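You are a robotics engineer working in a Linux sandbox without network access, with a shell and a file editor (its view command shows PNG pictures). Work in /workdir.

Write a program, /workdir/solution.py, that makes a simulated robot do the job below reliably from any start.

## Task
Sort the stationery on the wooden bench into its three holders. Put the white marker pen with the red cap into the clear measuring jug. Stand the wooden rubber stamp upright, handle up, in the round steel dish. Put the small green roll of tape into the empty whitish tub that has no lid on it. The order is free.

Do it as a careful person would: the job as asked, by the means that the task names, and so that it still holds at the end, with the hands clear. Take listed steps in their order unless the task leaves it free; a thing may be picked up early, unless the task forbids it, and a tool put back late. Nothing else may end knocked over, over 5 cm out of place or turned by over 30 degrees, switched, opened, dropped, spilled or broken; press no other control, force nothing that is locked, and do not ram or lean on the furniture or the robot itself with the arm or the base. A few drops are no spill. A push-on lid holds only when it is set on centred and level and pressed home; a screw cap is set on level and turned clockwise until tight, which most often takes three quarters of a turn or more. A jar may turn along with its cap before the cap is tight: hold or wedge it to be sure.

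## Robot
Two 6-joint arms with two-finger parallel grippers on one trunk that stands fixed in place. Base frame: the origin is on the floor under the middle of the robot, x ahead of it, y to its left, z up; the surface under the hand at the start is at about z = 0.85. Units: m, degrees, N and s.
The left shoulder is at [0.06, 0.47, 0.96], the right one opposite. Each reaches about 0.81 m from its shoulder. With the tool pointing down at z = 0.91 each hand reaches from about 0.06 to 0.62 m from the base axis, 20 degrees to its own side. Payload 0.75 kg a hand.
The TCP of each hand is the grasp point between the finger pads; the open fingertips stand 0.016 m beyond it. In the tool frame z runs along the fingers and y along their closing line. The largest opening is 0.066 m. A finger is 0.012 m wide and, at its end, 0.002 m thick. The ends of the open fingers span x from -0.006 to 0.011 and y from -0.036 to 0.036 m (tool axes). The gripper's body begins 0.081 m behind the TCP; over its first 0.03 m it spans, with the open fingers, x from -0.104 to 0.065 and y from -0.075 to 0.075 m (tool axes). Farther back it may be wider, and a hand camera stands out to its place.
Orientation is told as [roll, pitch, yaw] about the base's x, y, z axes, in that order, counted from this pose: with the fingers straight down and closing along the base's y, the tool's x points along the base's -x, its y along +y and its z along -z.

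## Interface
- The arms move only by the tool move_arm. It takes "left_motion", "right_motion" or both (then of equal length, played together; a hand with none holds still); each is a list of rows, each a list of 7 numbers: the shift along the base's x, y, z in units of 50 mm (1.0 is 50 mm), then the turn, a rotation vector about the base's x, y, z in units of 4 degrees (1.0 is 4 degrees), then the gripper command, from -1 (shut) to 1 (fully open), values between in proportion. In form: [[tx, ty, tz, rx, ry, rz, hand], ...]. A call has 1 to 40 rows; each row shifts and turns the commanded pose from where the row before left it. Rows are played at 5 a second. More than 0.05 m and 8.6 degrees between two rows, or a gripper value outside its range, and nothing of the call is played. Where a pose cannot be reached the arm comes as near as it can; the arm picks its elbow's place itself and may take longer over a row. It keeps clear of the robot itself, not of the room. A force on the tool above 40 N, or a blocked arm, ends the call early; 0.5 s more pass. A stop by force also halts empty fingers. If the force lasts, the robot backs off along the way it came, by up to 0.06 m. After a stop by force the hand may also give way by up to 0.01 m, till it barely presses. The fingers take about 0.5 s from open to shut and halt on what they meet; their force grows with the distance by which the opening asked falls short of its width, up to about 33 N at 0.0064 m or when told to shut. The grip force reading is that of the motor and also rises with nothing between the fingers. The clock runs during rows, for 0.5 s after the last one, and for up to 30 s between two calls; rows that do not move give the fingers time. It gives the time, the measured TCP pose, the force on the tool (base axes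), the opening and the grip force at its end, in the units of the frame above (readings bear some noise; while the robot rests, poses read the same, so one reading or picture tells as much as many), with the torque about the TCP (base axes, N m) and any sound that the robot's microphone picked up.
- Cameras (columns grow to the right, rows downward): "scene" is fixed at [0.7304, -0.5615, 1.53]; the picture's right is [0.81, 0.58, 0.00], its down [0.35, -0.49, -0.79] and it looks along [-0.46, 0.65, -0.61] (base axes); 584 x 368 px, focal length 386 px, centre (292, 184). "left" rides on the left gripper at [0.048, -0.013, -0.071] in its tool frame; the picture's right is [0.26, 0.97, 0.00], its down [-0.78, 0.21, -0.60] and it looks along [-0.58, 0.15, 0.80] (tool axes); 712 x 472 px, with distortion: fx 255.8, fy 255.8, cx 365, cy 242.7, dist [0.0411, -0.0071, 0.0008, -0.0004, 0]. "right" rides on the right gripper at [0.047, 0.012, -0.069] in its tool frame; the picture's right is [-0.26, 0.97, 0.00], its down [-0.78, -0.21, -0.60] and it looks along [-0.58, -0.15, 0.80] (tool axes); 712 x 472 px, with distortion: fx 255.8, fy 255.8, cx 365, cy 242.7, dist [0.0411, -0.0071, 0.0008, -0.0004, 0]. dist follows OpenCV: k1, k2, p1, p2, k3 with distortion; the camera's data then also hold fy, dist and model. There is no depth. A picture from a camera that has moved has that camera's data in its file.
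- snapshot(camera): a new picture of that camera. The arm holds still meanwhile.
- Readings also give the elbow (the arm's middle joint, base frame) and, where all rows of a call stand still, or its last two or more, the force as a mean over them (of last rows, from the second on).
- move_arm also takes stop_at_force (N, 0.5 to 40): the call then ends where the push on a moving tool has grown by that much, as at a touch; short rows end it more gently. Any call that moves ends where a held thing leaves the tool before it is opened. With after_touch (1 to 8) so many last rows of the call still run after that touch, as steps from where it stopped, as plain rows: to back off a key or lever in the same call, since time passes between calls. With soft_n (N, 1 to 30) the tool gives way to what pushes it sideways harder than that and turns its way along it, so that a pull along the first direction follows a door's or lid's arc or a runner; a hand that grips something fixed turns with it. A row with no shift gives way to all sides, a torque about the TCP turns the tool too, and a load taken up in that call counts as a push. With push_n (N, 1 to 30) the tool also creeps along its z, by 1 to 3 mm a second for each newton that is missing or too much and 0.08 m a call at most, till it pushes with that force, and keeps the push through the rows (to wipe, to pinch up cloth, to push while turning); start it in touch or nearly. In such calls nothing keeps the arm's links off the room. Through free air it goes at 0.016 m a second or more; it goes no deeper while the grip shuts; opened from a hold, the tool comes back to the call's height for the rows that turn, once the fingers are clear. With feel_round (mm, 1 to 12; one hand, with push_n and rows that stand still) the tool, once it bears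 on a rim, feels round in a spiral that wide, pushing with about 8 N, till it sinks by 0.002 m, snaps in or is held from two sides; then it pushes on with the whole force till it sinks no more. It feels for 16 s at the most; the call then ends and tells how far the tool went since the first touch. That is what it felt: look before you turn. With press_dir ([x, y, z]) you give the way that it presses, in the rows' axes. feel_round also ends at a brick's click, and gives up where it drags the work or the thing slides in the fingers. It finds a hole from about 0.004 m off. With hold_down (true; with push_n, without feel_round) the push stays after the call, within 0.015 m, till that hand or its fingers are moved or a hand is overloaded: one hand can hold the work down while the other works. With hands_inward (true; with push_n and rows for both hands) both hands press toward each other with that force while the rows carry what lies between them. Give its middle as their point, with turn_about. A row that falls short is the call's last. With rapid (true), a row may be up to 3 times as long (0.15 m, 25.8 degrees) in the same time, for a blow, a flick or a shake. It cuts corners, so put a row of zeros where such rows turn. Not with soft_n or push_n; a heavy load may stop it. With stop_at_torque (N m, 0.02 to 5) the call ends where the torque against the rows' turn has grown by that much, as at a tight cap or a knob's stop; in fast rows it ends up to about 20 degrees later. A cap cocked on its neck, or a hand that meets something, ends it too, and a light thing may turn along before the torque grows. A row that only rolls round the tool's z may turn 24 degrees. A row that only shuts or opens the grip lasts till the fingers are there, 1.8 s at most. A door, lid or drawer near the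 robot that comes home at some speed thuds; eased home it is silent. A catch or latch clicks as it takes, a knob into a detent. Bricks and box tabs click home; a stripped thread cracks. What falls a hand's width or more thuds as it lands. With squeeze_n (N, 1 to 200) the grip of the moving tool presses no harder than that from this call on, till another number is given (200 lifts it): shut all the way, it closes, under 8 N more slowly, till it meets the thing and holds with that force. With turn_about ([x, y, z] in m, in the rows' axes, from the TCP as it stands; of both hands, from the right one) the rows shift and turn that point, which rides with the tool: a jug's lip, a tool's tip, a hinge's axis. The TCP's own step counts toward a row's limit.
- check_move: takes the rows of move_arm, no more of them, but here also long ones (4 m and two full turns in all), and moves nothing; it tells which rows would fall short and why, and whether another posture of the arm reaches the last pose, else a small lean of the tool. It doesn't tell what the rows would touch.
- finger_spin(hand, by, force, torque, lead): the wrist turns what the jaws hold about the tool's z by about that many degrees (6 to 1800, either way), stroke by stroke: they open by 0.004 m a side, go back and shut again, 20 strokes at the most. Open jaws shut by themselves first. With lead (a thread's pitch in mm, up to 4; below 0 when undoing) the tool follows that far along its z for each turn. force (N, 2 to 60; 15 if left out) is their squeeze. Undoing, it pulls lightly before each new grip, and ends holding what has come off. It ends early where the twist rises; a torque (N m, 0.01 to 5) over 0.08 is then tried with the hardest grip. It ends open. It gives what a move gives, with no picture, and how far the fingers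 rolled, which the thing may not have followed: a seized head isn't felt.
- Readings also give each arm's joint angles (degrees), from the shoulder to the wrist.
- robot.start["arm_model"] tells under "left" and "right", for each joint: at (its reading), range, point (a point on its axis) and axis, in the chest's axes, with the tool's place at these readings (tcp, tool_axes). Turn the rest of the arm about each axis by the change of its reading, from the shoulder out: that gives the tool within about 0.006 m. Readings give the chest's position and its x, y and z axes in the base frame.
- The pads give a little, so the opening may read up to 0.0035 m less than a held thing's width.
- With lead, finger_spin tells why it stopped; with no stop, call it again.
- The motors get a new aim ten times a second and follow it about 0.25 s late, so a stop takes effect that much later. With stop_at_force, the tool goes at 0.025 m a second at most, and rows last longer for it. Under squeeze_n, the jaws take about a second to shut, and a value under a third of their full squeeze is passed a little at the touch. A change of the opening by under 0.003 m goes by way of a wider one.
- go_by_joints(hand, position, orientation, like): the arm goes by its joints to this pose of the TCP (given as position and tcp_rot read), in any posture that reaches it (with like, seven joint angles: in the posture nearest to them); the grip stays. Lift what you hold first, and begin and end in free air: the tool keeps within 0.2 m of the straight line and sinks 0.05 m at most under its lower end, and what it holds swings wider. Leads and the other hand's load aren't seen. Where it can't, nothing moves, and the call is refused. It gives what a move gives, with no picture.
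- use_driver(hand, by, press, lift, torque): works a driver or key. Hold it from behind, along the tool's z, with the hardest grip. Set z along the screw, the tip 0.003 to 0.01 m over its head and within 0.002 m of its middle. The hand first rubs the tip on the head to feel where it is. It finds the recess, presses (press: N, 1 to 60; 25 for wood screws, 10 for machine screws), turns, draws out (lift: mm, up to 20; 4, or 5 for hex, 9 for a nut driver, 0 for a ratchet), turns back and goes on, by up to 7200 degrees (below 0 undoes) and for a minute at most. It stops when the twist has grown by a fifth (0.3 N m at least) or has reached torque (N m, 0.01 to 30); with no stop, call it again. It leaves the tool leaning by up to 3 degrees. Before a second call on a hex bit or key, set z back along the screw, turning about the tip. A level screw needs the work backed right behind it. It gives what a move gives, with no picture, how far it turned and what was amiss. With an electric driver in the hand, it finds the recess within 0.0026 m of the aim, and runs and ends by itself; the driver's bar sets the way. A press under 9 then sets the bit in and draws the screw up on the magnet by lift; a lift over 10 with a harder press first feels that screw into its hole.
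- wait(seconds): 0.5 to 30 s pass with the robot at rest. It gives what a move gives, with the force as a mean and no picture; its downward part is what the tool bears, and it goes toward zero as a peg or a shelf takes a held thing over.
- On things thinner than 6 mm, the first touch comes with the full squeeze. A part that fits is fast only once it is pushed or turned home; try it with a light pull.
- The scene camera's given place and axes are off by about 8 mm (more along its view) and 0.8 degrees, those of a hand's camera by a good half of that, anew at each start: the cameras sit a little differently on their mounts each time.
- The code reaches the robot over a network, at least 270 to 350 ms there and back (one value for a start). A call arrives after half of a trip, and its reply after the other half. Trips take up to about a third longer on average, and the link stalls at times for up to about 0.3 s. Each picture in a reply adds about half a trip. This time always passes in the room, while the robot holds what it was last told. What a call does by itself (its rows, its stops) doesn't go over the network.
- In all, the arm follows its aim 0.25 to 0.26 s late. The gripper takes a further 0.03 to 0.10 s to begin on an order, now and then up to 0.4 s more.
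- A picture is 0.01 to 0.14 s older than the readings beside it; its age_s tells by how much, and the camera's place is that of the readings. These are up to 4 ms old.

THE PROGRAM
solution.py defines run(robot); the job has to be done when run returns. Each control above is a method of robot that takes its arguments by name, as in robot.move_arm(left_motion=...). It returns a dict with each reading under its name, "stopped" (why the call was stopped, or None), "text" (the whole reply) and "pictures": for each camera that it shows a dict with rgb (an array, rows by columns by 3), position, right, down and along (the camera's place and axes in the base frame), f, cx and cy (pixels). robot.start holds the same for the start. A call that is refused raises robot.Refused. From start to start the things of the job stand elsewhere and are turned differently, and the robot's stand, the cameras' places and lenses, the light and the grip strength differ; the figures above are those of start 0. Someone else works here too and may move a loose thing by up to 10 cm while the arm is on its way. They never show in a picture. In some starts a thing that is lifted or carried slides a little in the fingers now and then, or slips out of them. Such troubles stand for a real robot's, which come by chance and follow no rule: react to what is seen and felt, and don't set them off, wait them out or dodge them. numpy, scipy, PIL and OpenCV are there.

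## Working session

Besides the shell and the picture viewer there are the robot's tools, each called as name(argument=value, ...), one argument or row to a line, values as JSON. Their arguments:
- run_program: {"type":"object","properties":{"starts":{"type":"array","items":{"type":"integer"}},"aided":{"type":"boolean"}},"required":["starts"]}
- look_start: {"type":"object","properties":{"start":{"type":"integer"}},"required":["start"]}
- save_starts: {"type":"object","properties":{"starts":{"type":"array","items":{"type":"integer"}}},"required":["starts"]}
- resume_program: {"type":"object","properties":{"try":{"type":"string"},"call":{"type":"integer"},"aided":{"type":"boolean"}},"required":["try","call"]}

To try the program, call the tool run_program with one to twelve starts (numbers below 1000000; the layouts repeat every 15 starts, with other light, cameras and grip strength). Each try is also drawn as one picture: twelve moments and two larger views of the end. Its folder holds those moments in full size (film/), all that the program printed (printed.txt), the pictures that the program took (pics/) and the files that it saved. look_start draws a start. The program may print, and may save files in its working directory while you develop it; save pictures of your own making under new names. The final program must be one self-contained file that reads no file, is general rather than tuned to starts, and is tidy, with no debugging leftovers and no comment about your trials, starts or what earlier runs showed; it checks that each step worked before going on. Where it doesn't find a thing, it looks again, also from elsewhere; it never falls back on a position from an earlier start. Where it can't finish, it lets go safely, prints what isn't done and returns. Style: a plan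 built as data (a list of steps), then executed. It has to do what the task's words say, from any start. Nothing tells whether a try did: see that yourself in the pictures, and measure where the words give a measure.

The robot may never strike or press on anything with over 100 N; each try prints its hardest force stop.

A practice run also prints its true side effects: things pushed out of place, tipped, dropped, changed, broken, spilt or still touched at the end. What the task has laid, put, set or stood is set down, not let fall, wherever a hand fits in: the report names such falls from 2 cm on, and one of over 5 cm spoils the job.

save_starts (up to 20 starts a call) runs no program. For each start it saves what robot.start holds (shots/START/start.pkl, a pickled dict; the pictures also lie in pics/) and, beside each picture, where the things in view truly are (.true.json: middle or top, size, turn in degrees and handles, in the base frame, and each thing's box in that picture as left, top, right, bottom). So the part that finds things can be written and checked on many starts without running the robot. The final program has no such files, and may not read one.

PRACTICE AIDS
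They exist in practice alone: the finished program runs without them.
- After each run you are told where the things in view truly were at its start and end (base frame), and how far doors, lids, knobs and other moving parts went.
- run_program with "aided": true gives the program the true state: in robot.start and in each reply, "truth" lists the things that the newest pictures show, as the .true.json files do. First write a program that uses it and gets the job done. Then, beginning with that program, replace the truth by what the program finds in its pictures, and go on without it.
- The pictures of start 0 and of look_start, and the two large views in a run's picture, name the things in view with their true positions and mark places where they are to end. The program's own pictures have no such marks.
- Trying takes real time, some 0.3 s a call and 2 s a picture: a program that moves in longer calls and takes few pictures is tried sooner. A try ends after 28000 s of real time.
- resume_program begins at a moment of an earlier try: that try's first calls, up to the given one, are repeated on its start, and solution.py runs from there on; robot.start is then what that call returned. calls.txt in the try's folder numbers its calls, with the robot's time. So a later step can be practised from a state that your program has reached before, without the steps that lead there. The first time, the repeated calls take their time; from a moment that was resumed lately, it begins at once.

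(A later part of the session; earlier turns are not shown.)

```bash
cd /workdir && cat parts/00_head.py parts/10_geom.py parts/15_shapes.py parts/20_view.py
```

```text
"""Sort the stationery: marker into the jug, stamp into the dish, tape into the tub.

The arms first photograph the bench. Its wood grain ties these pictures together and
so calibrates the joints and the cameras. Things are then found by fitting their shapes
to the pictures, and each is moved along a grasp and a release that were searched for
reach and clearance. Lengths are in metres, angles in radians unless marked as degrees.
"""
from contextlib import suppress
from copy import copy
from dataclasses import dataclass, field
from functools import cache, cached_property
from itertools import cycle, product
from operator import attrgetter, itemgetter

import cv2
import numpy as np
from scipy import ndimage
from scipy.spatial.transform import Rotation

HANDS = ("left", "right")
BENCH_Z = 0.85
UP = np.array([0.0, 0.0, 1.0])
DEG = np.pi / 180
BARRED = 100.0    # the cost of a move that must not be made


class Trouble(Exception):
    """A step did not work."""


# ---------------------------------------------------------------- geometry

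def pose(position=(0, 0, 0), axes=np.eye(3)):
    """4x4 poses from positions and rotation matrices (both may be stacked)."""
    position, axes = np.asarray(position, float), np.asarray(axes, float)
    out = np.zeros(np.broadcast_shapes(position.shape[:-1], axes.shape[:-2]) + (4, 4))
    out[..., :3, :3], out[..., :3, 3], out[..., 3, 3] = axes, position, 1
    return out


def turn(axis, angle):
    """Rotation matrices about the x, y or z axis (0, 1, 2)."""
    angle = np.asarray(angle, float)
    i, j = (axis + 1) % 3, (axis + 2) % 3
    out = np.zeros(angle.shape + (3, 3))
    out[..., axis, axis] = 1
    out[..., i, i] = out[..., j, j] = np.cos(angle)
    out[..., j, i], out[..., i, j] = np.sin(angle), -np.sin(angle)
    return out


def nudge(six):
    """The pose given by a rotation vector and a shift."""
    return pose(six[3:], Rotation.from_rotvec(six[:3]).as_matrix())


def carried(frame, points):
    """Points given in a frame (or in stacked frames), seen from outside it."""
    return points @ np.swapaxes(frame[..., :3, :3], -1, -2) + frame[..., None, :3, 3]


def shifted(frame, by):
    out = np.array(frame)
    out[..., :3, 3] += by
    return out


def rotation_between(first, second):
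    """Rotation vectors, in base axes, that turn the first poses into the second."""
    return Rotation.from_matrix(second[..., :3, :3] @ np.swapaxes(first[..., :3, :3], -1, -2)).as_rotvec()


def line(first, second, count):
    """Poses on the straight way between two poses, both included."""
    part = np.linspace(0, 1, count)[:, None]
    axes = Rotation.from_rotvec(part * rotation_between(first, second)).as_matrix() @ first[:3, :3]
    return pose(first[:3, 3] + part * (second[:3, 3] - first[:3, 3]), axes)


def unit(vector):
    return vector / np.maximum(np.linalg.norm(vector, axis=-1, keepdims=True), 1e-12)


def around(count):
    """Level unit vectors, evenly spread."""
    angle = np.arange(count) * 2 * np.pi / count
    return np.stack([np.cos(angle), np.sin(angle), np.zeros(count)], -1)


TOOL_DOWN = np.diag([-1.0, 1.0, -1.0])


def tool_axes(heading, lean, roll=0.0):
    """The tool with its fingers leaning from straight down toward a heading, rolled about them."""
    return turn(2, heading) @ turn(1, -np.asarray(lean)) @ turn(2, roll) @ TOOL_DOWN


class Kinematics:
    """An arm with a spherical wrist, measured from the robot's own arm model."""

    MOVING = [0, 1, 3, 4, 5, 6]
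    WRIST_TO_TOOL = np.array([[0.0, 0, 1], [0, 1, 0], [-1, 0, 0]])
    LEAST_BEND = 16 * DEG

    def __init__(self, start, hand):
        model = start["arm_model"][hand]
        points = np.array(model["point"])
        upper = points[3] - points[1]
        self.base = pose(points[1] + start["chest position"])
        self.offsets = np.zeros(6)
        self.upper = np.linalg.norm(upper)
        self.fore = np.linalg.norm(points[5] - points[3])
        self.hand = np.linalg.norm(model["tcp"] - points[5])
        outward = np.cross(model["axis"][1], UP)
        self.kink = np.arctan2(upper @ outward, upper[2]) - model["at"][1] * DEG
        mirror = np.sign(model["axis"][0][2])
        self.signs = np.array([mirror, 1, 1, mirror, 1, mirror])
        self.limits = (np.array(model["range"])[self.MOVING] + [5, -5]) * DEG

    @property
    def shoulder(self):
        return self.base[:3, 3]

    def corrected(self, offsets, twist):
        """The same arm with offsets on its joint readings and a slightly displaced base."""
        arm = copy(self)
        arm.offsets, arm.base = offsets, self.base @ nudge(twist)
        return arm

    def links(self, joints):
        """The elbow, the wrist and the tool's pose."""
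        q = np.moveaxis((joints + self.offsets) * self.signs, -1, 0)
        swing = self.base[:3, :3] @ turn(2, q[0])
        elbow = self.shoulder + (swing @ turn(1, q[1] + self.kink))[..., 2] * self.upper
        forearm = swing @ turn(1, q[1] + q[2] - np.pi / 2)
        wrist = elbow + forearm[..., 0] * self.fore
        axes = forearm @ turn(0, q[3]) @ turn(1, q[4]) @ turn(0, q[5]) @ self.WRIST_TO_TOOL
        return elbow, wrist, pose(wrist + axes[..., 2] * self.hand, axes)

    def forward(self, joints):
        return self.links(joints)[2]

    def inverse(self, tool):
        """Joints (elbow up, wrist not flipped) and how far they are inside their limits."""
        tool = np.linalg.inv(self.base) @ tool
        wrist = tool[..., :3, 3] - tool[..., :3, 2] * self.hand
        span = np.linalg.norm(wrist, axis=-1)
        cosine = (span**2 - self.upper**2 - self.fore**2) / (2 * self.upper * self.fore)
        bend = np.arccos(np.clip(cosine, -1, 1))
        lift = np.arctan2(self.fore * np.sin(bend), self.upper + self.fore * np.cos(bend))
        swing = np.arctan2(wrist[..., 1], wrist[..., 0])
        shoulder = np.arccos(wrist[..., 2] / span) - lift - self.kink
        elbow = bend + self.kink
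        forearm = turn(2, swing) @ turn(1, shoulder + elbow - np.pi / 2)
        rest = np.swapaxes(forearm, -1, -2) @ tool[..., :3, :3] @ self.WRIST_TO_TOOL.T
        pitch = np.arccos(np.clip(rest[..., 0, 0], -1, 1))
        joints = self.signs * np.stack([
            swing, shoulder, elbow, np.arctan2(rest[..., 1, 0], -rest[..., 2, 0]),
            pitch, np.arctan2(rest[..., 0, 1], rest[..., 0, 2])], -1) - self.offsets
        room = np.minimum(joints - self.limits[:, 0], self.limits[:, 1] - joints).min(-1)
        stretch = 3 * (np.cos(self.LEAST_BEND) - cosine)
        return joints, np.minimum(room, np.minimum(stretch, pitch - 8 * DEG))


# ---------------------------------------------------------------- shapes

def lathed(*rings, count=32):
    """Corners of a solid of revolution about z, from its (radius, height) rings."""
    return np.vstack([around(count) * radius + UP * z for radius, z in rings])


def block(xs, ys, zs, step=1.0):
    """Points on the faces of a box, no farther apart than step."""
    lines = [np.linspace(low, high, int((high - low) / step) + 2) for low, high in (xs, ys, zs)]
    points = np.stack(np.meshgrid(*lines), -1).reshape(-1, 3)
    return points[((points == points.min(0)) | (points == points.max(0))).any(1)]


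def segment_distance(points, first, second):
    first, way = np.asarray(first), np.subtract(second, first)
    offset = points - first
    offset = offset - np.clip(offset @ way / (way @ way), 0, 1)[..., None] * way
    return np.sqrt(np.einsum("...i,...i", offset, offset))


@dataclass(eq=False)
class Shape:
    """What a thing looks like and what room it takes, in its own frame (z along its axis)."""

    name: str
    pieces: list            # convex pieces as (corners, colour)
    least_score: float      # of its outline in the pictures, to count as seen
    rests: list = field(default_factory=lambda: [pose()])    # its poses on a level surface
    leanings: list = field(default_factory=list)  # further poses that it takes inside a vessel
    marks: list = field(default_factory=list)     # flat patches as (corners, colour, outward normal)
    shells: list = field(default_factory=list)    # (radius, z) to (radius, z), and half thickness
    rods: list = field(default_factory=list)      # point to point, and radius
    is_round: bool = False
    floor: float = None        # of a vessel: the height of its floor
    wall: np.ndarray = None    # of an opaque vessel: the corners of its foot, then those of its rim

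    @cached_property
    def corners(self):
        return np.vstack([corners for corners, _ in self.pieces])

    @cached_property
    def middle(self):
        return (self.corners.max(0) + self.corners.min(0)) / 2

    @cached_property
    def top(self):
        return self.corners[:, 2].max()

    @cached_property
    def spacing(self):
        return np.ptp(self.corners, axis=0).prod() ** (1 / 3) / 20 + 0.003

    @cached_property
    def twins(self):
        """Turns about its axis that change nothing but where its marks are."""
        return pose(axes=turn(2, np.arange(0, 360, 180 if self.marks else 15) * DEG))

    def centre(self, frame):
        return carried(frame, self.middle[None])[..., 0, :]

    def contains(self, frame, point):
        """Whether a point lies within the wall of this vessel, or over its rim."""
        x, y, z = point - frame[:3, 3]
        (foot, low), (mouth, high), _ = self.shells[0]
        return np.hypot(x, y) < np.interp(z, (low, high, high + 0.005), (foot, mouth, mouth + 0.006))

    def showing(self, toward):
        """Its pieces, and those of its marks that face a direction."""
        return self.pieces + [(corners, colour) for corners, colour, normal in self.marks if toward @ normal > 0.3]

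    def solids(self, frame):
        return [carried(frame, corners) for corners, _ in self.pieces]

    def distance(self, points):
        profile = np.stack([np.hypot(points[..., 0], points[..., 1]), points[..., 2]], -1)
        return np.min([segment_distance(profile, a, b) - half for a, b, half in self.shells]
                      + [segment_distance(points, a, b) - radius for a, b, radius in self.rods], axis=0)


MARKER = Shape(
    "marker",
    [(lathed((0.0095, 0.024), (0.0095, 0.0645), (0.007, 0.0678), count=16), "red"),
     (lathed((0.009, -0.058), (0.009, -0.03), (0.009, -0.005), (0.009, 0.02), count=16), "white"),
     (lathed((0.0068, -0.0665), (0.0078, -0.059), count=16), "red")], 0.35,
    rests=[pose(UP * 0.009, turn(1, 90 * DEG))],
    leanings=[pose(UP * height, turn(1, (90 + way * slope) * DEG))
              for slope, height in ((50, 0.055), (78, 0.066), (20, 0.031)) for way in (-1, 1)],
    rods=[((0, 0, -0.06), (0, 0, 0.06), 0.0095)])
STAMP = Shape(
    "stamp",
    [(lathed((0.0072, 0.0485), (0.0135, 0.058), (0.015, 0.066), (0.013, 0.073), (0.009, 0.0775), count=24), "ochre"),
     (lathed((0.0082, 0.02), (0.0072, 0.0485), count=16), "ochre"),
     (block((-0.031, 0.031), (-0.0145, 0.0145), (0.0025, 0.02), 0.018), "ochre")], 0.2,
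    rests=[pose(), pose(UP * 0.015, turn(0, 90 * DEG)), pose(UP * 0.0355, turn(1, 106 * DEG))],
    leanings=[pose(UP * 0.014, turn(0, 66 * DEG)), pose(UP * 0.03, turn(1, 75 * DEG))],
    marks=[(block((-0.027, 0.027), (0.0145, 0.0145), (0.0055, 0.017)), "grey", (0, 1, 0)),
           (block((-0.028, 0.028), (-0.012, 0.012), (0, 0)), "navy", (0, 0, -1))],
    rods=[((0, 0, 0.02), (0, 0, 0.05), 0.008), ((0, 0, 0.063), (0, 0, 0.065), 0.015),
          ((-0.023, -0.006, 0.01), (0.023, -0.006, 0.01), 0.011), ((-0.023, 0.006, 0.01), (0.023, 0.006, 0.01), 0.011)])
TAPE = Shape(
    "tape",
    [(lathed((0.031, 0), (0.031, 0.019)), "green")], 0.4,
    rests=[pose(), pose(UP * 0.031, turn(1, 90 * DEG))],
    shells=[((0.0243, 0.006), (0.0243, 0.013), 0.0068)], is_round=True)
JUG = Shape(
    "jug",
    [(lathed((0.05, 0), (0.0603, 0.1445)), "haze"),
     (block((0.06, 0.096), (-0.01, 0.01), (0.122, 0.132), 0.012), "haze"),
     (block((0.09, 0.1), (-0.01, 0.01), (0.051, 0.122), 0.022), "haze")], 0.16,
    shells=[((0.0485, 0), (0.0587, 0.1435), 0.0015)],
    rods=[((0.07, 0, 0.122), (0.092, 0, 0.122), 0.012), ((0.092, 0, 0.122), (0.094, 0, 0.05), 0.012),
          ((-0.062, 0, 0.125), (-0.068, 0, 0.141), 0.004)], floor=0.004)
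DISH = Shape(
    "dish",
    [(lathed((0.0757, 0.0415)), "grey")], 0.45,
    shells=[((0.058, 0.003), (0.0735, 0.04), 0.002)], is_round=True,
    floor=0.014, wall=lathed((0.06, 0), (0.0757, 0.0415)))
TUB = Shape(
    "tub",
    [(lathed((0.0453, 0), (0.0532, 0.1)), "grey")], 0.45,
    shells=[((0.0443, 0), (0.0515, 0.099), 0.0012)], is_round=True,
    floor=0.0035, wall=lathed((0.0453, 0), (0.0532, 0.1)))
VESSELS = [TUB, DISH, JUG]
THINGS = [TAPE, MARKER, STAMP]

FULL_OPENING = 0.066
# Sections of a finger: z, half its width, and its inner and outer face from where the tip grips.
FINGER = np.array([(0.016, 0.006, 0.0, 0.003), (0.0, 0.0095, 0.002, 0.009), (-0.02, 0.016, 0.003, 0.018),
                   (-0.04, 0.023, 0.005, 0.025), (-0.051, 0.028, 0.006, 0.027), (-0.06, 0.021, 0.005, 0.027),
                   (-0.074, 0.02, 0.005, 0.027)])
# Boxes in the tool's frame: the fingers' rail, the bracket and the box on it, the motor, the camera.
HAND_BOXES = [((-0.036, 0.021), (-0.076, 0.076), (-0.11, -0.075)),
              ((-0.06, -0.036), (-0.015, 0.015), (-0.135, -0.095)),
              ((-0.122, -0.06), (-0.028, 0.028), (-0.155, -0.081)),
              ((-0.03, 0.03), (-0.035, 0.035), (-0.22, -0.11)),
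              ((0.021, 0.065), (-0.03, 0.03), (-0.11, -0.066))]
HAND_POINTS = np.vstack([block(*box, step=0.013) for box in HAND_BOXES])
HAND_POINTS = HAND_POINTS[(HAND_POINTS[:, 2] > -0.1) | (np.arange(len(HAND_POINTS)) % 3 == 0)]
ARM_RADIUS = 0.045


def finger_points(opening, side):
    """Points along the four edges of one finger."""
    z = np.unique(np.concatenate([FINGER[:, 0], np.arange(-0.07, 0.016, 0.006)]))
    half, inner, outer = (np.interp(z, FINGER[::-1, 0], FINGER[::-1, k]) for k in (1, 2, 3))
    return np.vstack([np.column_stack([edge * half, side * (opening / 2 + face), z])
                      for edge in (-1, 1) for face in (inner, outer)])


@cache
def fingers(opening):
    return np.vstack([finger_points(opening, side) for side in (-1, 1)])


def robot_parts(kinematics, joints, opening, own_camera):
    """Convex solids that cover an arm; its own camera sees only the fingers."""
    elbow, wrist, tool = kinematics.links(joints)
    parts = [finger_points(opening, side) for side in (-1, 1)]
    if own_camera:
        return [carried(tool, part) for part in parts]
    ball = lathed((0.7, -0.7), (1, 0), (0.7, 0.7), count=8) * ARM_RADIUS
    return ([carried(tool, part) for part in parts + [block(*box) for box in HAND_BOXES]]
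            + [np.vstack([ball + first, ball + second]) for first, second in ((kinematics.shoulder, elbow), (elbow, wrist))])


# ---------------------------------------------------------------- pictures and calibration

class View:
    """One picture, with the camera's pose as given and as calibrated."""

    def __init__(self, picture, camera, arms):
        self.camera, self.arms = camera, arms    # arms: each hand's joints and opening
        self.rgb = np.asarray(picture["rgb"])
        self.size = np.array(self.rgb.shape[1::-1])
        self.focal, self.centre = picture["f"], np.array([picture["cx"], picture["cy"]])
        self.lens = np.array(picture.get("dist", np.zeros(5)), float)
        axes = np.array([picture["right"], picture["down"], picture["along"]], float).T
        self.given = pose(picture["position"], Rotation.from_matrix(axes).as_matrix())
        self.frame = self.given

    @property
    def eye(self):
        return self.frame[:3, 3]

    def project(self, points):
        """Pixels of points; those behind or far beside the camera fall well outside the picture."""
        local = (points - self.eye) @ self.frame[:3, :3]
        depth = np.maximum(local[..., 2], 0.4 * np.hypot(local[..., 0], local[..., 1]) + 1e-9)
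        x, y = local[..., 0] / depth, local[..., 1] / depth
        k1, k2, p1, p2 = self.lens[:4]
        r2 = x * x + y * y
        radial = 1 + r2 * (k1 + k2 * r2)
        bent = [x * radial + 2 * p1 * x * y + p2 * (r2 + 2 * x * x),
                y * radial + 2 * p2 * x * y + p1 * (r2 + 2 * y * y)]
        return np.stack(bent, -1) * self.focal + self.centre

    def rays(self, pixels):
        """Directions, in the camera's axes, of pixels."""
        matrix = np.array([[self.focal, 0, self.centre[0]], [0, self.focal, self.centre[1]], [0, 0, 1]])
        flat = cv2.undistortPoints(np.asarray(pixels, float).reshape(-1, 1, 2), matrix, self.lens)[:, 0]
        return np.column_stack([flat, np.ones(len(flat))])


def sample(layer, pixels):
    """A picture layer at any pixels; zero outside the picture."""
    flat = np.asarray(pixels, np.float32).reshape(-1, 2)
    padded = np.zeros((-(-max(len(flat), 1) // 512) * 512, 2), np.float32)
    padded[:len(flat)] = flat
    values = cv2.remap(layer, padded.reshape(-1, 512, 2), None, cv2.INTER_LINEAR)
    return values.reshape((-1,) + layer.shape[2:])[:len(flat)].reshape(pixels.shape[:-1] + layer.shape[2:])


def on_level(frame, rays, z=BENCH_Z):
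    """Where a camera's rays meet a level plane."""
    way = rays @ frame[:3, :3].T
    return frame[:3, 3] + way * ((z - frame[2, 3]) / way[:, 2:])


def bench_grid(step, depth=0.9):
    """Points that cover all of the bench that the arms can reach."""
    x, y = np.meshgrid(np.arange(0.14, depth, step), np.arange(-0.6, 0.85, step), indexing="ij")
    return np.stack([x, y, np.full_like(x, BENCH_Z)], -1)


class Calibration:
    """Joint offsets, arm bases and camera mounts, fitted so that the bench's grain coincides in all pictures."""

    PART = {"left": slice(0, 18), "right": slice(18, 36), "scene": slice(36, 42)}
    SPREAD = np.array(([2 * DEG] * 6 + [0.5 * DEG] * 3 + [0.003] * 3 + [0.5 * DEG] * 3 + [0.005] * 3) * 2
                      + [DEG] * 3 + [0.012] * 3)
    STEP = 0.00125

    def __init__(self, start):
        self.nominal = {hand: Kinematics(start, hand) for hand in HANDS}
        self.values = np.zeros(len(self.SPREAD))
        self.views, self.grains, self.ties = [], [], []
        self.grid = bench_grid(self.STEP).astype(np.float32)
        self.sift = cv2.SIFT_create(nfeatures=2000, contrastThreshold=0.012)

    def arm(self, hand, values=None):
        """The arm as it truly is."""
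        own = (self.values if values is None else values)[self.PART[hand]]
        return self.nominal[hand].corrected(own[:6], own[6:12])

    def frame(self, view, values):
        mounted = view.given @ nudge(values[self.PART[view.camera]][-6:])
        if view.camera == "scene":
            return mounted
        joints = view.arms[view.camera][0]
        read = self.nominal[view.camera].forward(joints)
        return self.arm(view.camera, values).forward(joints) @ np.linalg.inv(read) @ mounted

    def place(self, view):
        view.frame = self.frame(view, self.values)

    def grain(self, view):
        """Features of the wood, found in the picture as it would look from straight above."""
        pixels = view.project(self.grid)
        flat = sample(view.rgb, pixels).astype(np.float32)
        red, green, blue = np.moveaxis(cv2.GaussianBlur(flat, (0, 0), 1.5), -1, 0)
        distance = np.linalg.norm(self.grid - view.eye, axis=-1)
        sharp = distance**2 < 0.005 * view.focal * (view.eye[2] - BENCH_Z)
        wood = sharp & (red > 1.12 * blue) & (red > 45) & (red > green)
        light = np.log(cv2.GaussianBlur(flat.mean(-1), (0, 0), 1) + 10)
        detail = np.clip(128 + 600 * (light - cv2.GaussianBlur(light, (0, 0), 12)), 0, 255).astype(np.uint8)
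        found = self.sift.detect(detail, cv2.erode(wood.astype(np.uint8), np.ones((11, 11))))
        upright = [cv2.KeyPoint(*k.pt, k.size, 0, k.response, k.octave) for k in {k.pt: k for k in found}.values()]
        if len(upright) < 20:
            return None
        upright, codes = self.sift.compute(detail, upright)
        spots = sample(self.grid, np.array([k.pt for k in upright]))
        return view.rays(view.project(spots)), codes

    def tie(self, first, second):
        """Indices of the features that two pictures share."""
        spots = [on_level(self.views[i].frame, self.grains[i][0])[:, :2].astype(np.float32) for i in (first, second)]
        pairs = cv2.BFMatcher().knnMatch(self.grains[first][1], self.grains[second][1], k=2)
        pairs = np.array([(a.queryIdx, a.trainIdx) for a, b in pairs if a.distance < 0.85 * b.distance], int)
        pairs = pairs.reshape(-1, 2)
        pairs = pairs[np.linalg.norm(spots[0][pairs[:, 0]] - spots[1][pairs[:, 1]], axis=1) < 0.09]
        if len(pairs) < 15:
            return pairs[:0]
        _, agree = cv2.findHomography(spots[0][pairs[:, 0]], spots[1][pairs[:, 1]], cv2.RANSAC, 0.002)
        pairs = pairs[agree.ravel() > 0]
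        return pairs[::len(pairs) // 60 + 1] if len(pairs) >= 15 else pairs[:0]

    def add(self, view):
        """Tie a picture to the earlier ones."""
        self.place(view)
        grain = self.grain(view)
        if grain is None:
            return
        self.views.append(view)
        self.grains.append(grain)
        new = len(self.views) - 1
        for old in range(new):
            pairs = self.tie(new, old)
            if len(pairs):
                self.ties.append((new, old, grain[0][pairs[:, 0]], self.grains[old][0][pairs[:, 1]]))

    def misfit(self, values):
        """Pixel errors of all tied features."""
        frames = [self.frame(view, values) for view in self.views]
        errors = []
        for first, second, rays, others in self.ties:
            spots = (on_level(frames[first], rays) + on_level(frames[second], others)) / 2
            for index, seen in ((first, rays), (second, others)):
                local = (spots - frames[index][:3, 3]) @ frames[index][:3, :3]
                errors.append((local[:, :2] / local[:, 2:] - seen[:, :2]).ravel() * self.views[index].focal)
        return np.concatenate(errors)

    def solve(self):
        """Fit all values; returns the median error in pixels."""
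        if not self.ties:
            return np.inf
        for tolerance in (8, 4, 2, 1, 0.5, 0.5):
            errors = self.misfit(self.values)
            slopes = np.array([self.misfit(self.values + step) - errors for step in np.eye(len(self.values)) * 1e-6])
            slopes /= 1e-6
            weighted = slopes * 0.05 / (1 + (errors / tolerance) ** 2)
            self.values = self.values - np.linalg.solve(weighted @ slopes.T + np.diag(self.SPREAD**-2),
                                                        weighted @ errors + self.values / self.SPREAD**2)
        for view in self.views:
            self.place(view)
        return np.median(abs(self.misfit(self.values)))

    def tied_pictures(self, camera):
        return len({i for tie in self.ties for i in tie[:2] if self.views[i].camera == camera})
```

```bash
cd /workdir && cat parts/30_find.py parts/55_watch.py
```

```text
# ---------------------------------------------------------------- finding things

def ramp(values, low, high):
    return np.clip((values - low) / (high - low), 0, 1).astype(np.float32)


def tints(rgb):
    """Warmth, greenness and lightness of each pixel, on a logarithmic scale."""
    red, green, blue = np.moveaxis(np.log(cv2.GaussianBlur(rgb.astype(np.float32), (0, 0), 0.7) + 6), -1, 0)
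    return np.dstack([red - blue, green - 0.55 * red - 0.45 * blue, (red + green + blue) / 3])


def wood_tint(views):
    """The usual tints of the bench in these pictures of one camera."""
    spots = bench_grid(0.01)[8:55, 25:-25].reshape(-1, 3)
    seen = np.vstack([sample(tints(view.rgb), view.project(spots)) for view in views])
    return np.median(seen[(seen[:, 0] > 0.25) & (seen[:, 2] > 4.3)], axis=0)


def covered(view, solids):
    """The mask of the pixels that convex solids take up."""
    mask = np.zeros(view.rgb.shape[:2], np.float32)
    for corners in solids:
        if ((corners - view.eye) @ view.frame[:3, 2]).max() > 0:
            cv2.fillConvexPoly(mask, cv2.convexHull(np.round(view.project(corners)).astype(np.int32)), 1)
    return mask


class Sight:
    """A calibrated picture as layers of the colours that matter, each beside the mask of what is not hidden."""

    def __init__(self, view, wood, robot_parts):
        self.view = view
        margin = 5 if view.camera == "scene" else 13
        self.free = 1 - cv2.dilate(covered(view, robot_parts), np.ones((margin, margin)))
        self.tints = tints(view.rgb) - wood
        self.layers = {}

    def without(self, hidden):
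        """The same picture with more of it hidden."""
        sight = copy(self)
        sight.free, sight.layers = self.free * (1 - cv2.dilate(hidden, np.ones((3, 3)))), {}
        return sight

    def layer(self, colour):
        if colour not in self.layers:
            warmth, greenness, lightness = np.moveaxis(self.tints, -1, 0)
            red, grey = ramp(-greenness, 0.15, 0.4), ramp(-warmth, 0.07, 0.32)
            values = {"red": lambda: red * ramp(warmth, -0.8, -0.5),
                      "green": lambda: ramp(greenness, 0.12, 0.37),
                      "navy": lambda: ramp(-warmth, 0.65, 1) * ramp(-greenness, -0.02, 0.1),
                      "grey": lambda: grey,
                      "white": lambda: grey * ramp(lightness, -0.7, -0.2),
                      "haze": lambda: ramp(-warmth, -0.1, 0.3),
                      "ochre": lambda: (ramp(warmth + 3 * greenness + 0.2 * lightness, 0.02, 0.3)
                                        * (1 - red) * ramp(-greenness, -0.35, -0.2))}[colour]()
            free = self.free
            if colour == "haze":
                free = free * cv2.erode(np.float32(warmth > -0.42), np.ones((3, 3)))
            self.layers[colour] = np.dstack([values * free, free])
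        return self.layers[colour]

    def look_up(self, colour, points):
        return sample(self.layer(colour), self.view.project(points))


def search(cost, middle, spread, rounds, count=160):
    """Cross-entropy search for the values of least cost; returns them and that cost."""
    random = np.random.default_rng(0)
    best, spread = np.array(middle, float), np.diag(spread)
    for _ in range(rounds):
        tries = np.vstack([best, middle + random.normal(size=(count, len(best))) @ spread])
        costs = cost(tries)
        elite = tries[np.argsort(costs)[:count // 8]]
        best, middle = elite[0], elite.mean(0)
        spread = np.linalg.cholesky(0.85 * np.cov(elite.T) + 0.15 * spread.T @ spread + 1e-14 * np.eye(len(best))).T
    return best, costs.min()


def outlines(shape, frame, view):
    """For each piece its colour, points on its outline, and their pixels and outward normals."""
    hulls = []
    for corners, colour in shape.showing(unit(view.eye - frame[:3, 3]) @ frame[:3, :3]):
        points = carried(frame, corners)
        pixels = view.project(points)
        order = cv2.convexHull(pixels.astype(np.float32), returnPoints=False)[:, 0]
        edges = pixels[np.roll(order, -1)] - pixels[order]
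        hulls.append((colour, points[order], pixels[order], edges, unit(edges[:, ::-1] * [1, -1])))
    for colour, points, pixels, edges, normals in hulls:
        lengths = np.linalg.norm(edges, axis=1)
        depth = np.linalg.norm(points.mean(0) - view.eye)
        count = int(np.clip(lengths.sum() * depth / view.focal / shape.spacing, 8, 100))
        marks = np.interp((np.arange(count) + 0.5) / count * lengths.sum(),
                          np.concatenate([[0], np.cumsum(lengths)]), np.arange(len(lengths) + 1))
        edge, part = marks.astype(int), (marks % 1)[:, None]
        spots = points[edge] * (1 - part) + points[(edge + 1) % len(points)] * part
        beside = pixels[edge] + edges[edge] * part + 1.5 * normals[edge]
        bare = np.ones(count, bool)
        for other_colour, _, others, _, other_normals in hulls:
            if others is not pixels and other_colour == colour:
                bare &= ((beside[:, None] - others) * other_normals).sum(-1).max(1) > 0
        if bare.any():
            yield colour, spots[bare], normals[edge][bare]


class Contrasts:
    """How well each bit of a shape's outline parts its colour from the rest, also when shifted a little."""

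    HALF = 8

    def __init__(self, shape, frame, sights, reach):
        self.pivot = carried(frame, shape.corners).mean(0)
        steps = np.arange(-3 * self.HALF, 3 * self.HALF) + 0.5
        profiles, slopes, weights = [np.zeros((0, 4 * self.HALF + 1))], [np.zeros((0, 6))], [np.zeros(0)]
        self.seen = 0.0
        for sight in sights:
            view = sight.view
            if (abs(view.project(self.pivot) - view.size / 2) > 0.7 * view.size).any():
                continue
            free = []
            for colour, points, normals in outlines(shape, frame, view):
                pixels = view.project(points + np.vstack([np.zeros(3), np.eye(3) * 1e-5])[:, None])
                pull = ((pixels[1:] - pixels[0]) * normals).sum(-1).T / 1e-5
                scale = np.linalg.norm(pull, axis=1)
                step = np.maximum(scale * reach, 2) / self.HALF
                strip = sample(sight.layer(colour), pixels[0][:, None] + (normals * step[:, None])[:, None] * steps[:, None])
                sums = np.pad(np.cumsum(strip, axis=1), ((0, 0), (1, 0), (0, 0)))
                means = (sums[:, self.HALF:] - sums[:, :-self.HALF]) / self.HALF
                inner, outer = means[:, :-self.HALF], means[:, self.HALF:]
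                weight = np.sqrt(scale) * (2.5 if colour == "navy" else 1)
                profiles.append((inner[..., 0] * outer[..., 1] - outer[..., 0] * inner[..., 1]) * weight[:, None])
                slopes.append(np.hstack([np.cross(points - self.pivot, pull), pull]) / step[:, None])
                free.append(inner[:, 2 * self.HALF, 1] * outer[:, 2 * self.HALF, 1])
                weights.append(weight * free[-1])
            self.seen += np.concatenate(free).mean()
        self.profiles, self.slopes = np.vstack(profiles), np.vstack(slopes)
        self.weight = np.concatenate(weights).sum() + 1e-9

    def scores(self, twists):
        at = np.clip(twists @ self.slopes.T + 2 * self.HALF, 0, 4 * self.HALF - 1e-6)
        index = at.astype(int) + np.arange(len(self.slopes)) * self.profiles.shape[1]
        low, high = self.profiles.take(index), self.profiles.take(index + 1)
        return (low + (high - low) * (at % 1)).sum(1) / self.weight

    def moved(self, frame, twist):
        return pose(self.pivot) @ nudge(twist) @ pose(-self.pivot) @ frame


@dataclass
class Sighting:
    frame: np.ndarray
    score: float    # mean contrast along the outline
    seen: float     # in how many pictures' worth the outline is in view

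    @property
    def merit(self):
        return self.score * min(self.seen, 1)


def fit(shape, frame, sights, freedom, reaches=(0.012, 0.008, 0.004, 0.002)):
    """Move a shape along the given twists (turn and shift, one a row) until its outline fits."""
    for reach in reaches:
        contrasts = Contrasts(shape, frame, sights, reach)
        steps, _ = search(lambda tries: 0.001 * (tries**2).sum(1) - contrasts.scores(tries @ freedom * reach),
                          np.zeros(len(freedom)), np.full(len(freedom), 0.8), rounds=len(freedom) + 1, count=96)
        frame = contrasts.moved(frame, steps @ freedom * reach)
    contrasts = Contrasts(shape, frame, sights, 0.004)
    return Sighting(frame, contrasts.scores(np.zeros((1, 6)))[0], contrasts.seen)


def on_the_level(shape):
    """The twists that are open to a thing that rests on a level surface."""
    return np.eye(6)[[3, 4, 2]] * [[1], [1], [0.01 if shape.is_round else 20]]


def sections(shape, rest):
    """Level sections by which a resting shape is searched for: middle, colour, least and greatest radius.

    Each group has to stand out as a whole: the first piece where it is widest, with its foot if it is tall,
    and the underside of a thing that has fallen over.
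    """
    corners, colour = shape.pieces[0]
    corners = carried(rest, corners)
    middle = (corners.max(0) + corners.min(0)) / 2 * [1, 1, 0]
    widths = np.linalg.norm((corners - middle)[:, :2], axis=1)
    widest = corners[widths > 0.995 * widths.max(), 2].max()
    groups = [[(middle + UP * widest, colour, np.ptp(corners[:, :2], axis=0).min() / 2, widths.max())]]
    if np.ptp(corners[:, 2]) > 0.08:
        groups[0].append((middle, colour, widths.min(), widths.min()))
    for corners, colour, normal in shape.marks:
        if normal[2] < 0 and rest[2, 2] < 0.7:
            groups.append([(carried(rest, corners).mean(0), colour, 0.008, np.ptp(corners, axis=0).max() / 2)])
    return groups


def likely_spots(group, sights, grid, count):
    """Points of the grid round which a group of sections stands out."""
    step, band = grid[1, 0, 0] - grid[0, 0, 0], 0.011
    stands_out = np.inf
    for middle, colour, inner, outer in group:
        seen = sum(sight.look_up(colour, grid + UP * middle[2]) for sight in sights)
        cells = int((outer + band) / step)
        radius = np.hypot(*np.mgrid[-cells:cells + 1, -cells:cells + 1]) * step
        inside, outside = (cv2.filter2D(seen, -1, (ring / ring.sum()).astype(np.float32)) for ring in
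                           ((radius > inner - band) & (radius <= inner), (radius > outer) & (radius <= outer + band)))
        contrast = inside[..., 0] / (inside[..., 1] + 1e-3) - outside[..., 0] / (outside[..., 1] + 1e-3)
        stands_out = np.minimum(stands_out, contrast * np.minimum(inside[..., 1], outside[..., 1]).clip(0) ** 0.7)
    peaks = stands_out == ndimage.maximum_filter(stands_out, int(0.04 / step))
    return grid[peaks][np.argsort(-stands_out[peaks])[:count]]


def best_turned(shape, rest, spot, sights):
    """The shape at rest, turned about a spot so that its pieces and marks stand out best."""
    frames = pose(spot, turn(2, np.arange(60) * 6 * DEG)) @ rest
    agreement = np.zeros(len(frames))
    for corners, colour, *normal in shape.pieces[1:] + shape.marks:
        middle, size = corners.mean(0), np.ptp(corners, axis=0)
        cores = [carried(frames, middle + (corners - middle) * np.where(size == size.max(), 0.7, part))
                 for part in (0.6, 1.9)]
        for sight in sights:
            inside, outside = (sight.look_up(colour, points).mean(1) for points in cores)
            facing = (frames[:, :3, :3] @ normal[0] @ unit(sight.view.eye - spot)).clip(0) if normal else 1
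            agreement += facing * size.max() * (inside[:, 0] * outside[:, 1] - outside[:, 0] * inside[:, 1])
    return frames[np.argmax(agreement)]


def rough_fits(shape, sights, grid, rests, count):
    """Fits of a shape that rests at the likeliest spots of a grid."""
    fits = []
    for rest in rests:
        for group in sections(shape, rest):
            centred = shifted(rest, -group[0][0] * [1, 1, 0])
            fits += [fit(shape, best_turned(shape, centred, spot, sights), sights, on_the_level(shape), (0.012, 0.006))
                     for spot in likely_spots(group, sights, grid, count)]
    return fits


def refined(shape, rough, sights, freedom):
    """The best of some rough fits, after a finer fit of the likeliest."""
    twins = shape.twins if shape.marks else [pose()]
    frames = [found.frame @ twin for found in sorted(rough, key=attrgetter("merit"))[-3:] for twin in twins]
    return max((fit(shape, frame, sights, freedom, (0.008, 0.004, 0.002)) for frame in frames), key=attrgetter("merit"))


def find(shape, sights, grid, rests, count):
    """The best fit of a shape that rests anywhere on the grid."""
    return refined(shape, rough_fits(shape, sights, grid, rests, count), sights, on_the_level(shape))


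# ---------------------------------------------------------------- keeping track of things

ANY_WAY = np.diag([12, 12, 20, 1, 1, 0.7])


def distance_between(shape, first, second):
    """How far a thing has moved between two poses."""
    corners = np.zeros((1, 3)) if shape in VESSELS else shape.middle[None] if shape.is_round else shape.corners
    return np.linalg.norm(carried(first @ shape.twins, corners) - carried(second, corners), axis=-1).max(1).min()


def patch(spot, half, z):
    """A level square of points round a spot."""
    x, y = np.mgrid[-half:half:0.004, -half:half:0.004]
    return np.stack([x + spot[0], y + spot[1], np.full_like(x, z)], -1)


def unblocked(sights, layout, shape, spot):
    """The pictures without the vessels that stand before a spot; a vessel that it lies in shows its mouth."""
    result = []
    for sight in sights:
        view = sight.view
        hidden = np.zeros_like(sight.free)
        for other, frame in layout.frames.items():
            if other is shape or other.wall is None:
                continue
            wall = carried(frame, other.wall)
            if other.contains(frame, spot):
                hidden += covered(view, [wall]) * (1 - covered(view, [wall[len(wall) // 2:]]))
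            elif shape is JUG or np.hypot(*(frame[:3, 3] - view.eye)[:2]) < np.hypot(*(spot - view.eye)[:2]):
                hidden += covered(view, [wall])
        result.append(sight.without(hidden.clip(0, 1)))
    return result


def find_on_bench(shape, sights, layout):
    if shape is JUG:
        sights = unblocked(sights, layout, shape, np.zeros(3))
    found = find(shape, sights, bench_grid(0.004, 0.9 if shape in VESSELS else 0.8), shape.rests, 6)
    if shape is JUG or shape in THINGS and layout.vessel_at(shape.centre(found.frame)) is None:
        sights = unblocked(sights, layout, shape, found.frame[:3, 3])
        return fit(shape, found.frame, sights, on_the_level(shape), (0.004, 0.002))
    return found


def find_in(vessel, thing, sights, layout):
    """The best fit of a thing inside a vessel, in any attitude."""
    def inside(found):
        return vessel.contains(layout.frames[vessel], thing.centre(found.frame))

    floor = layout.frames[vessel][:3, 3] + UP * vessel.floor
    sights = unblocked(sights, layout, thing, floor)
    rough = rough_fits(thing, sights, patch(floor, 0.08, floor[2]), thing.rests + thing.leanings, 2)
    for leaning in thing.leanings:
        across = pose(floor, turn(2, np.arange(12) * 30 * DEG)) @ shifted(leaning, -thing.centre(leaning) * [1, 1, 0])
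        rough += [fit(thing, frame, sights, on_the_level(thing), (0.014, 0.007)) for frame in across]
    if thing in layout.frames:
        rough.append(fit(thing, layout.frames[thing], sights, ANY_WAY, (0.012, 0.006)))
    found = refined(thing, list(filter(inside, rough)) or rough, sights, ANY_WAY)
    return found if inside(found) else Sighting(found.frame, 0, found.seen)


def track(shape, sights, layout):
    """Follow a thing from where it last stood: its sighting, which is poor if it is hidden or gone."""
    frame = layout.frames[shape]
    if shape in VESSELS:
        sights = [sight for sight in sights if unit(sight.view.eye - frame[:3, 3])[2] > np.sin(17 * DEG)]
    sights = unblocked(sights, layout, shape, frame[:3, 3])
    if shape in THINGS and layout.vessel_at(shape.centre(frame)):
        return fit(shape, frame, sights, ANY_WAY, (0.004, 0.002))
    rest = min(shape.rests, key=lambda rest: np.linalg.norm(abs(rest[2, :3]) - abs(frame[2, :3])))
    frame = shifted(frame, UP * (BENCH_Z + rest[2, 3] - frame[2, 3]))
    stayed = fit(shape, frame, sights, on_the_level(shape), (0.006, 0.003, 0.002))
    if stayed.seen < 0.4:
        return stayed
    moved = find(shape, sights, patch(frame[:3, 3], 0.2, BENCH_Z), [rest], 3)
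    return moved if moved.merit > max(shape.least_score, 1.3 * stayed.score) else stayed


def in_the_fingers(shape, held, tool, sights):
    """Where a held thing is: as before, unless it has plainly slid or swung about the line between the pads."""
    x, y, z = tool[:3, :3].T
    pads = tool[:3, 3] + 0.008 * z
    lever = carried(tool @ held, shape.corners).mean(0) - pads
    freedom = np.array([[0, 0, 0, *0.5 * x], [0, 0, 0, *0.5 * z], [0, 0, 0, *0.2 * y],
                        [*15 * y, *15 * np.cross(y, lever)], [*3 * x, *3 * np.cross(x, lever)], [*3 * z, *3 * np.cross(z, lever)]])
    stayed = fit(shape, tool @ held, sights, freedom, (0.002,))
    missed = stayed.seen > 1 and stayed.score < 0.35 * shape.least_score
    angles = [0, *either_way(18, 40), *(either_way(65, 90, 115) if missed else [])]
    swings = pose(pads, tool[:3, :3] @ turn(1, np.radians(angles))) @ pose((0, 0, -0.008)) @ held
    slid = refined(shape, [fit(shape, frame, sights, freedom, (0.012, 0.006)) for frame in swings], sights, freedom)
    return slid if slid.merit > max(0.7 * shape.least_score, stayed.score + 0.08) else Sighting(tool @ held, stayed.score, stayed.seen)


def bare_spots(sights, layout):
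    """Spots near the robot, and between the things, with nothing but wood round them."""
    grid = bench_grid(0.01)
    strange = []
    for sight in sights:
        pixels = sight.view.project(grid)
        unlike_wood = ramp(abs(sample(sight.tints, pixels)[..., :2] / [0.3, 0.15]).max(-1), 0.6, 1.2)
        strange.append(np.where(sample(sight.free, pixels) > 0.9, unlike_wood, np.nan))
    strange = np.ma.median(np.ma.masked_invalid(strange), axis=0).filled(1)
    spots, clutter = grid[::4, ::4], ndimage.uniform_filter(strange, 13)[::4, ::4]
    sides = [frame[1, 3] for frame in layout.frames.values()]
    return spots[(clutter < 0.08) & (abs(spots[..., 0] - 0.4) < 0.11)
                 & (spots[..., 1] > min(sides, default=0)) & (spots[..., 1] < max(sides, default=0))]
```

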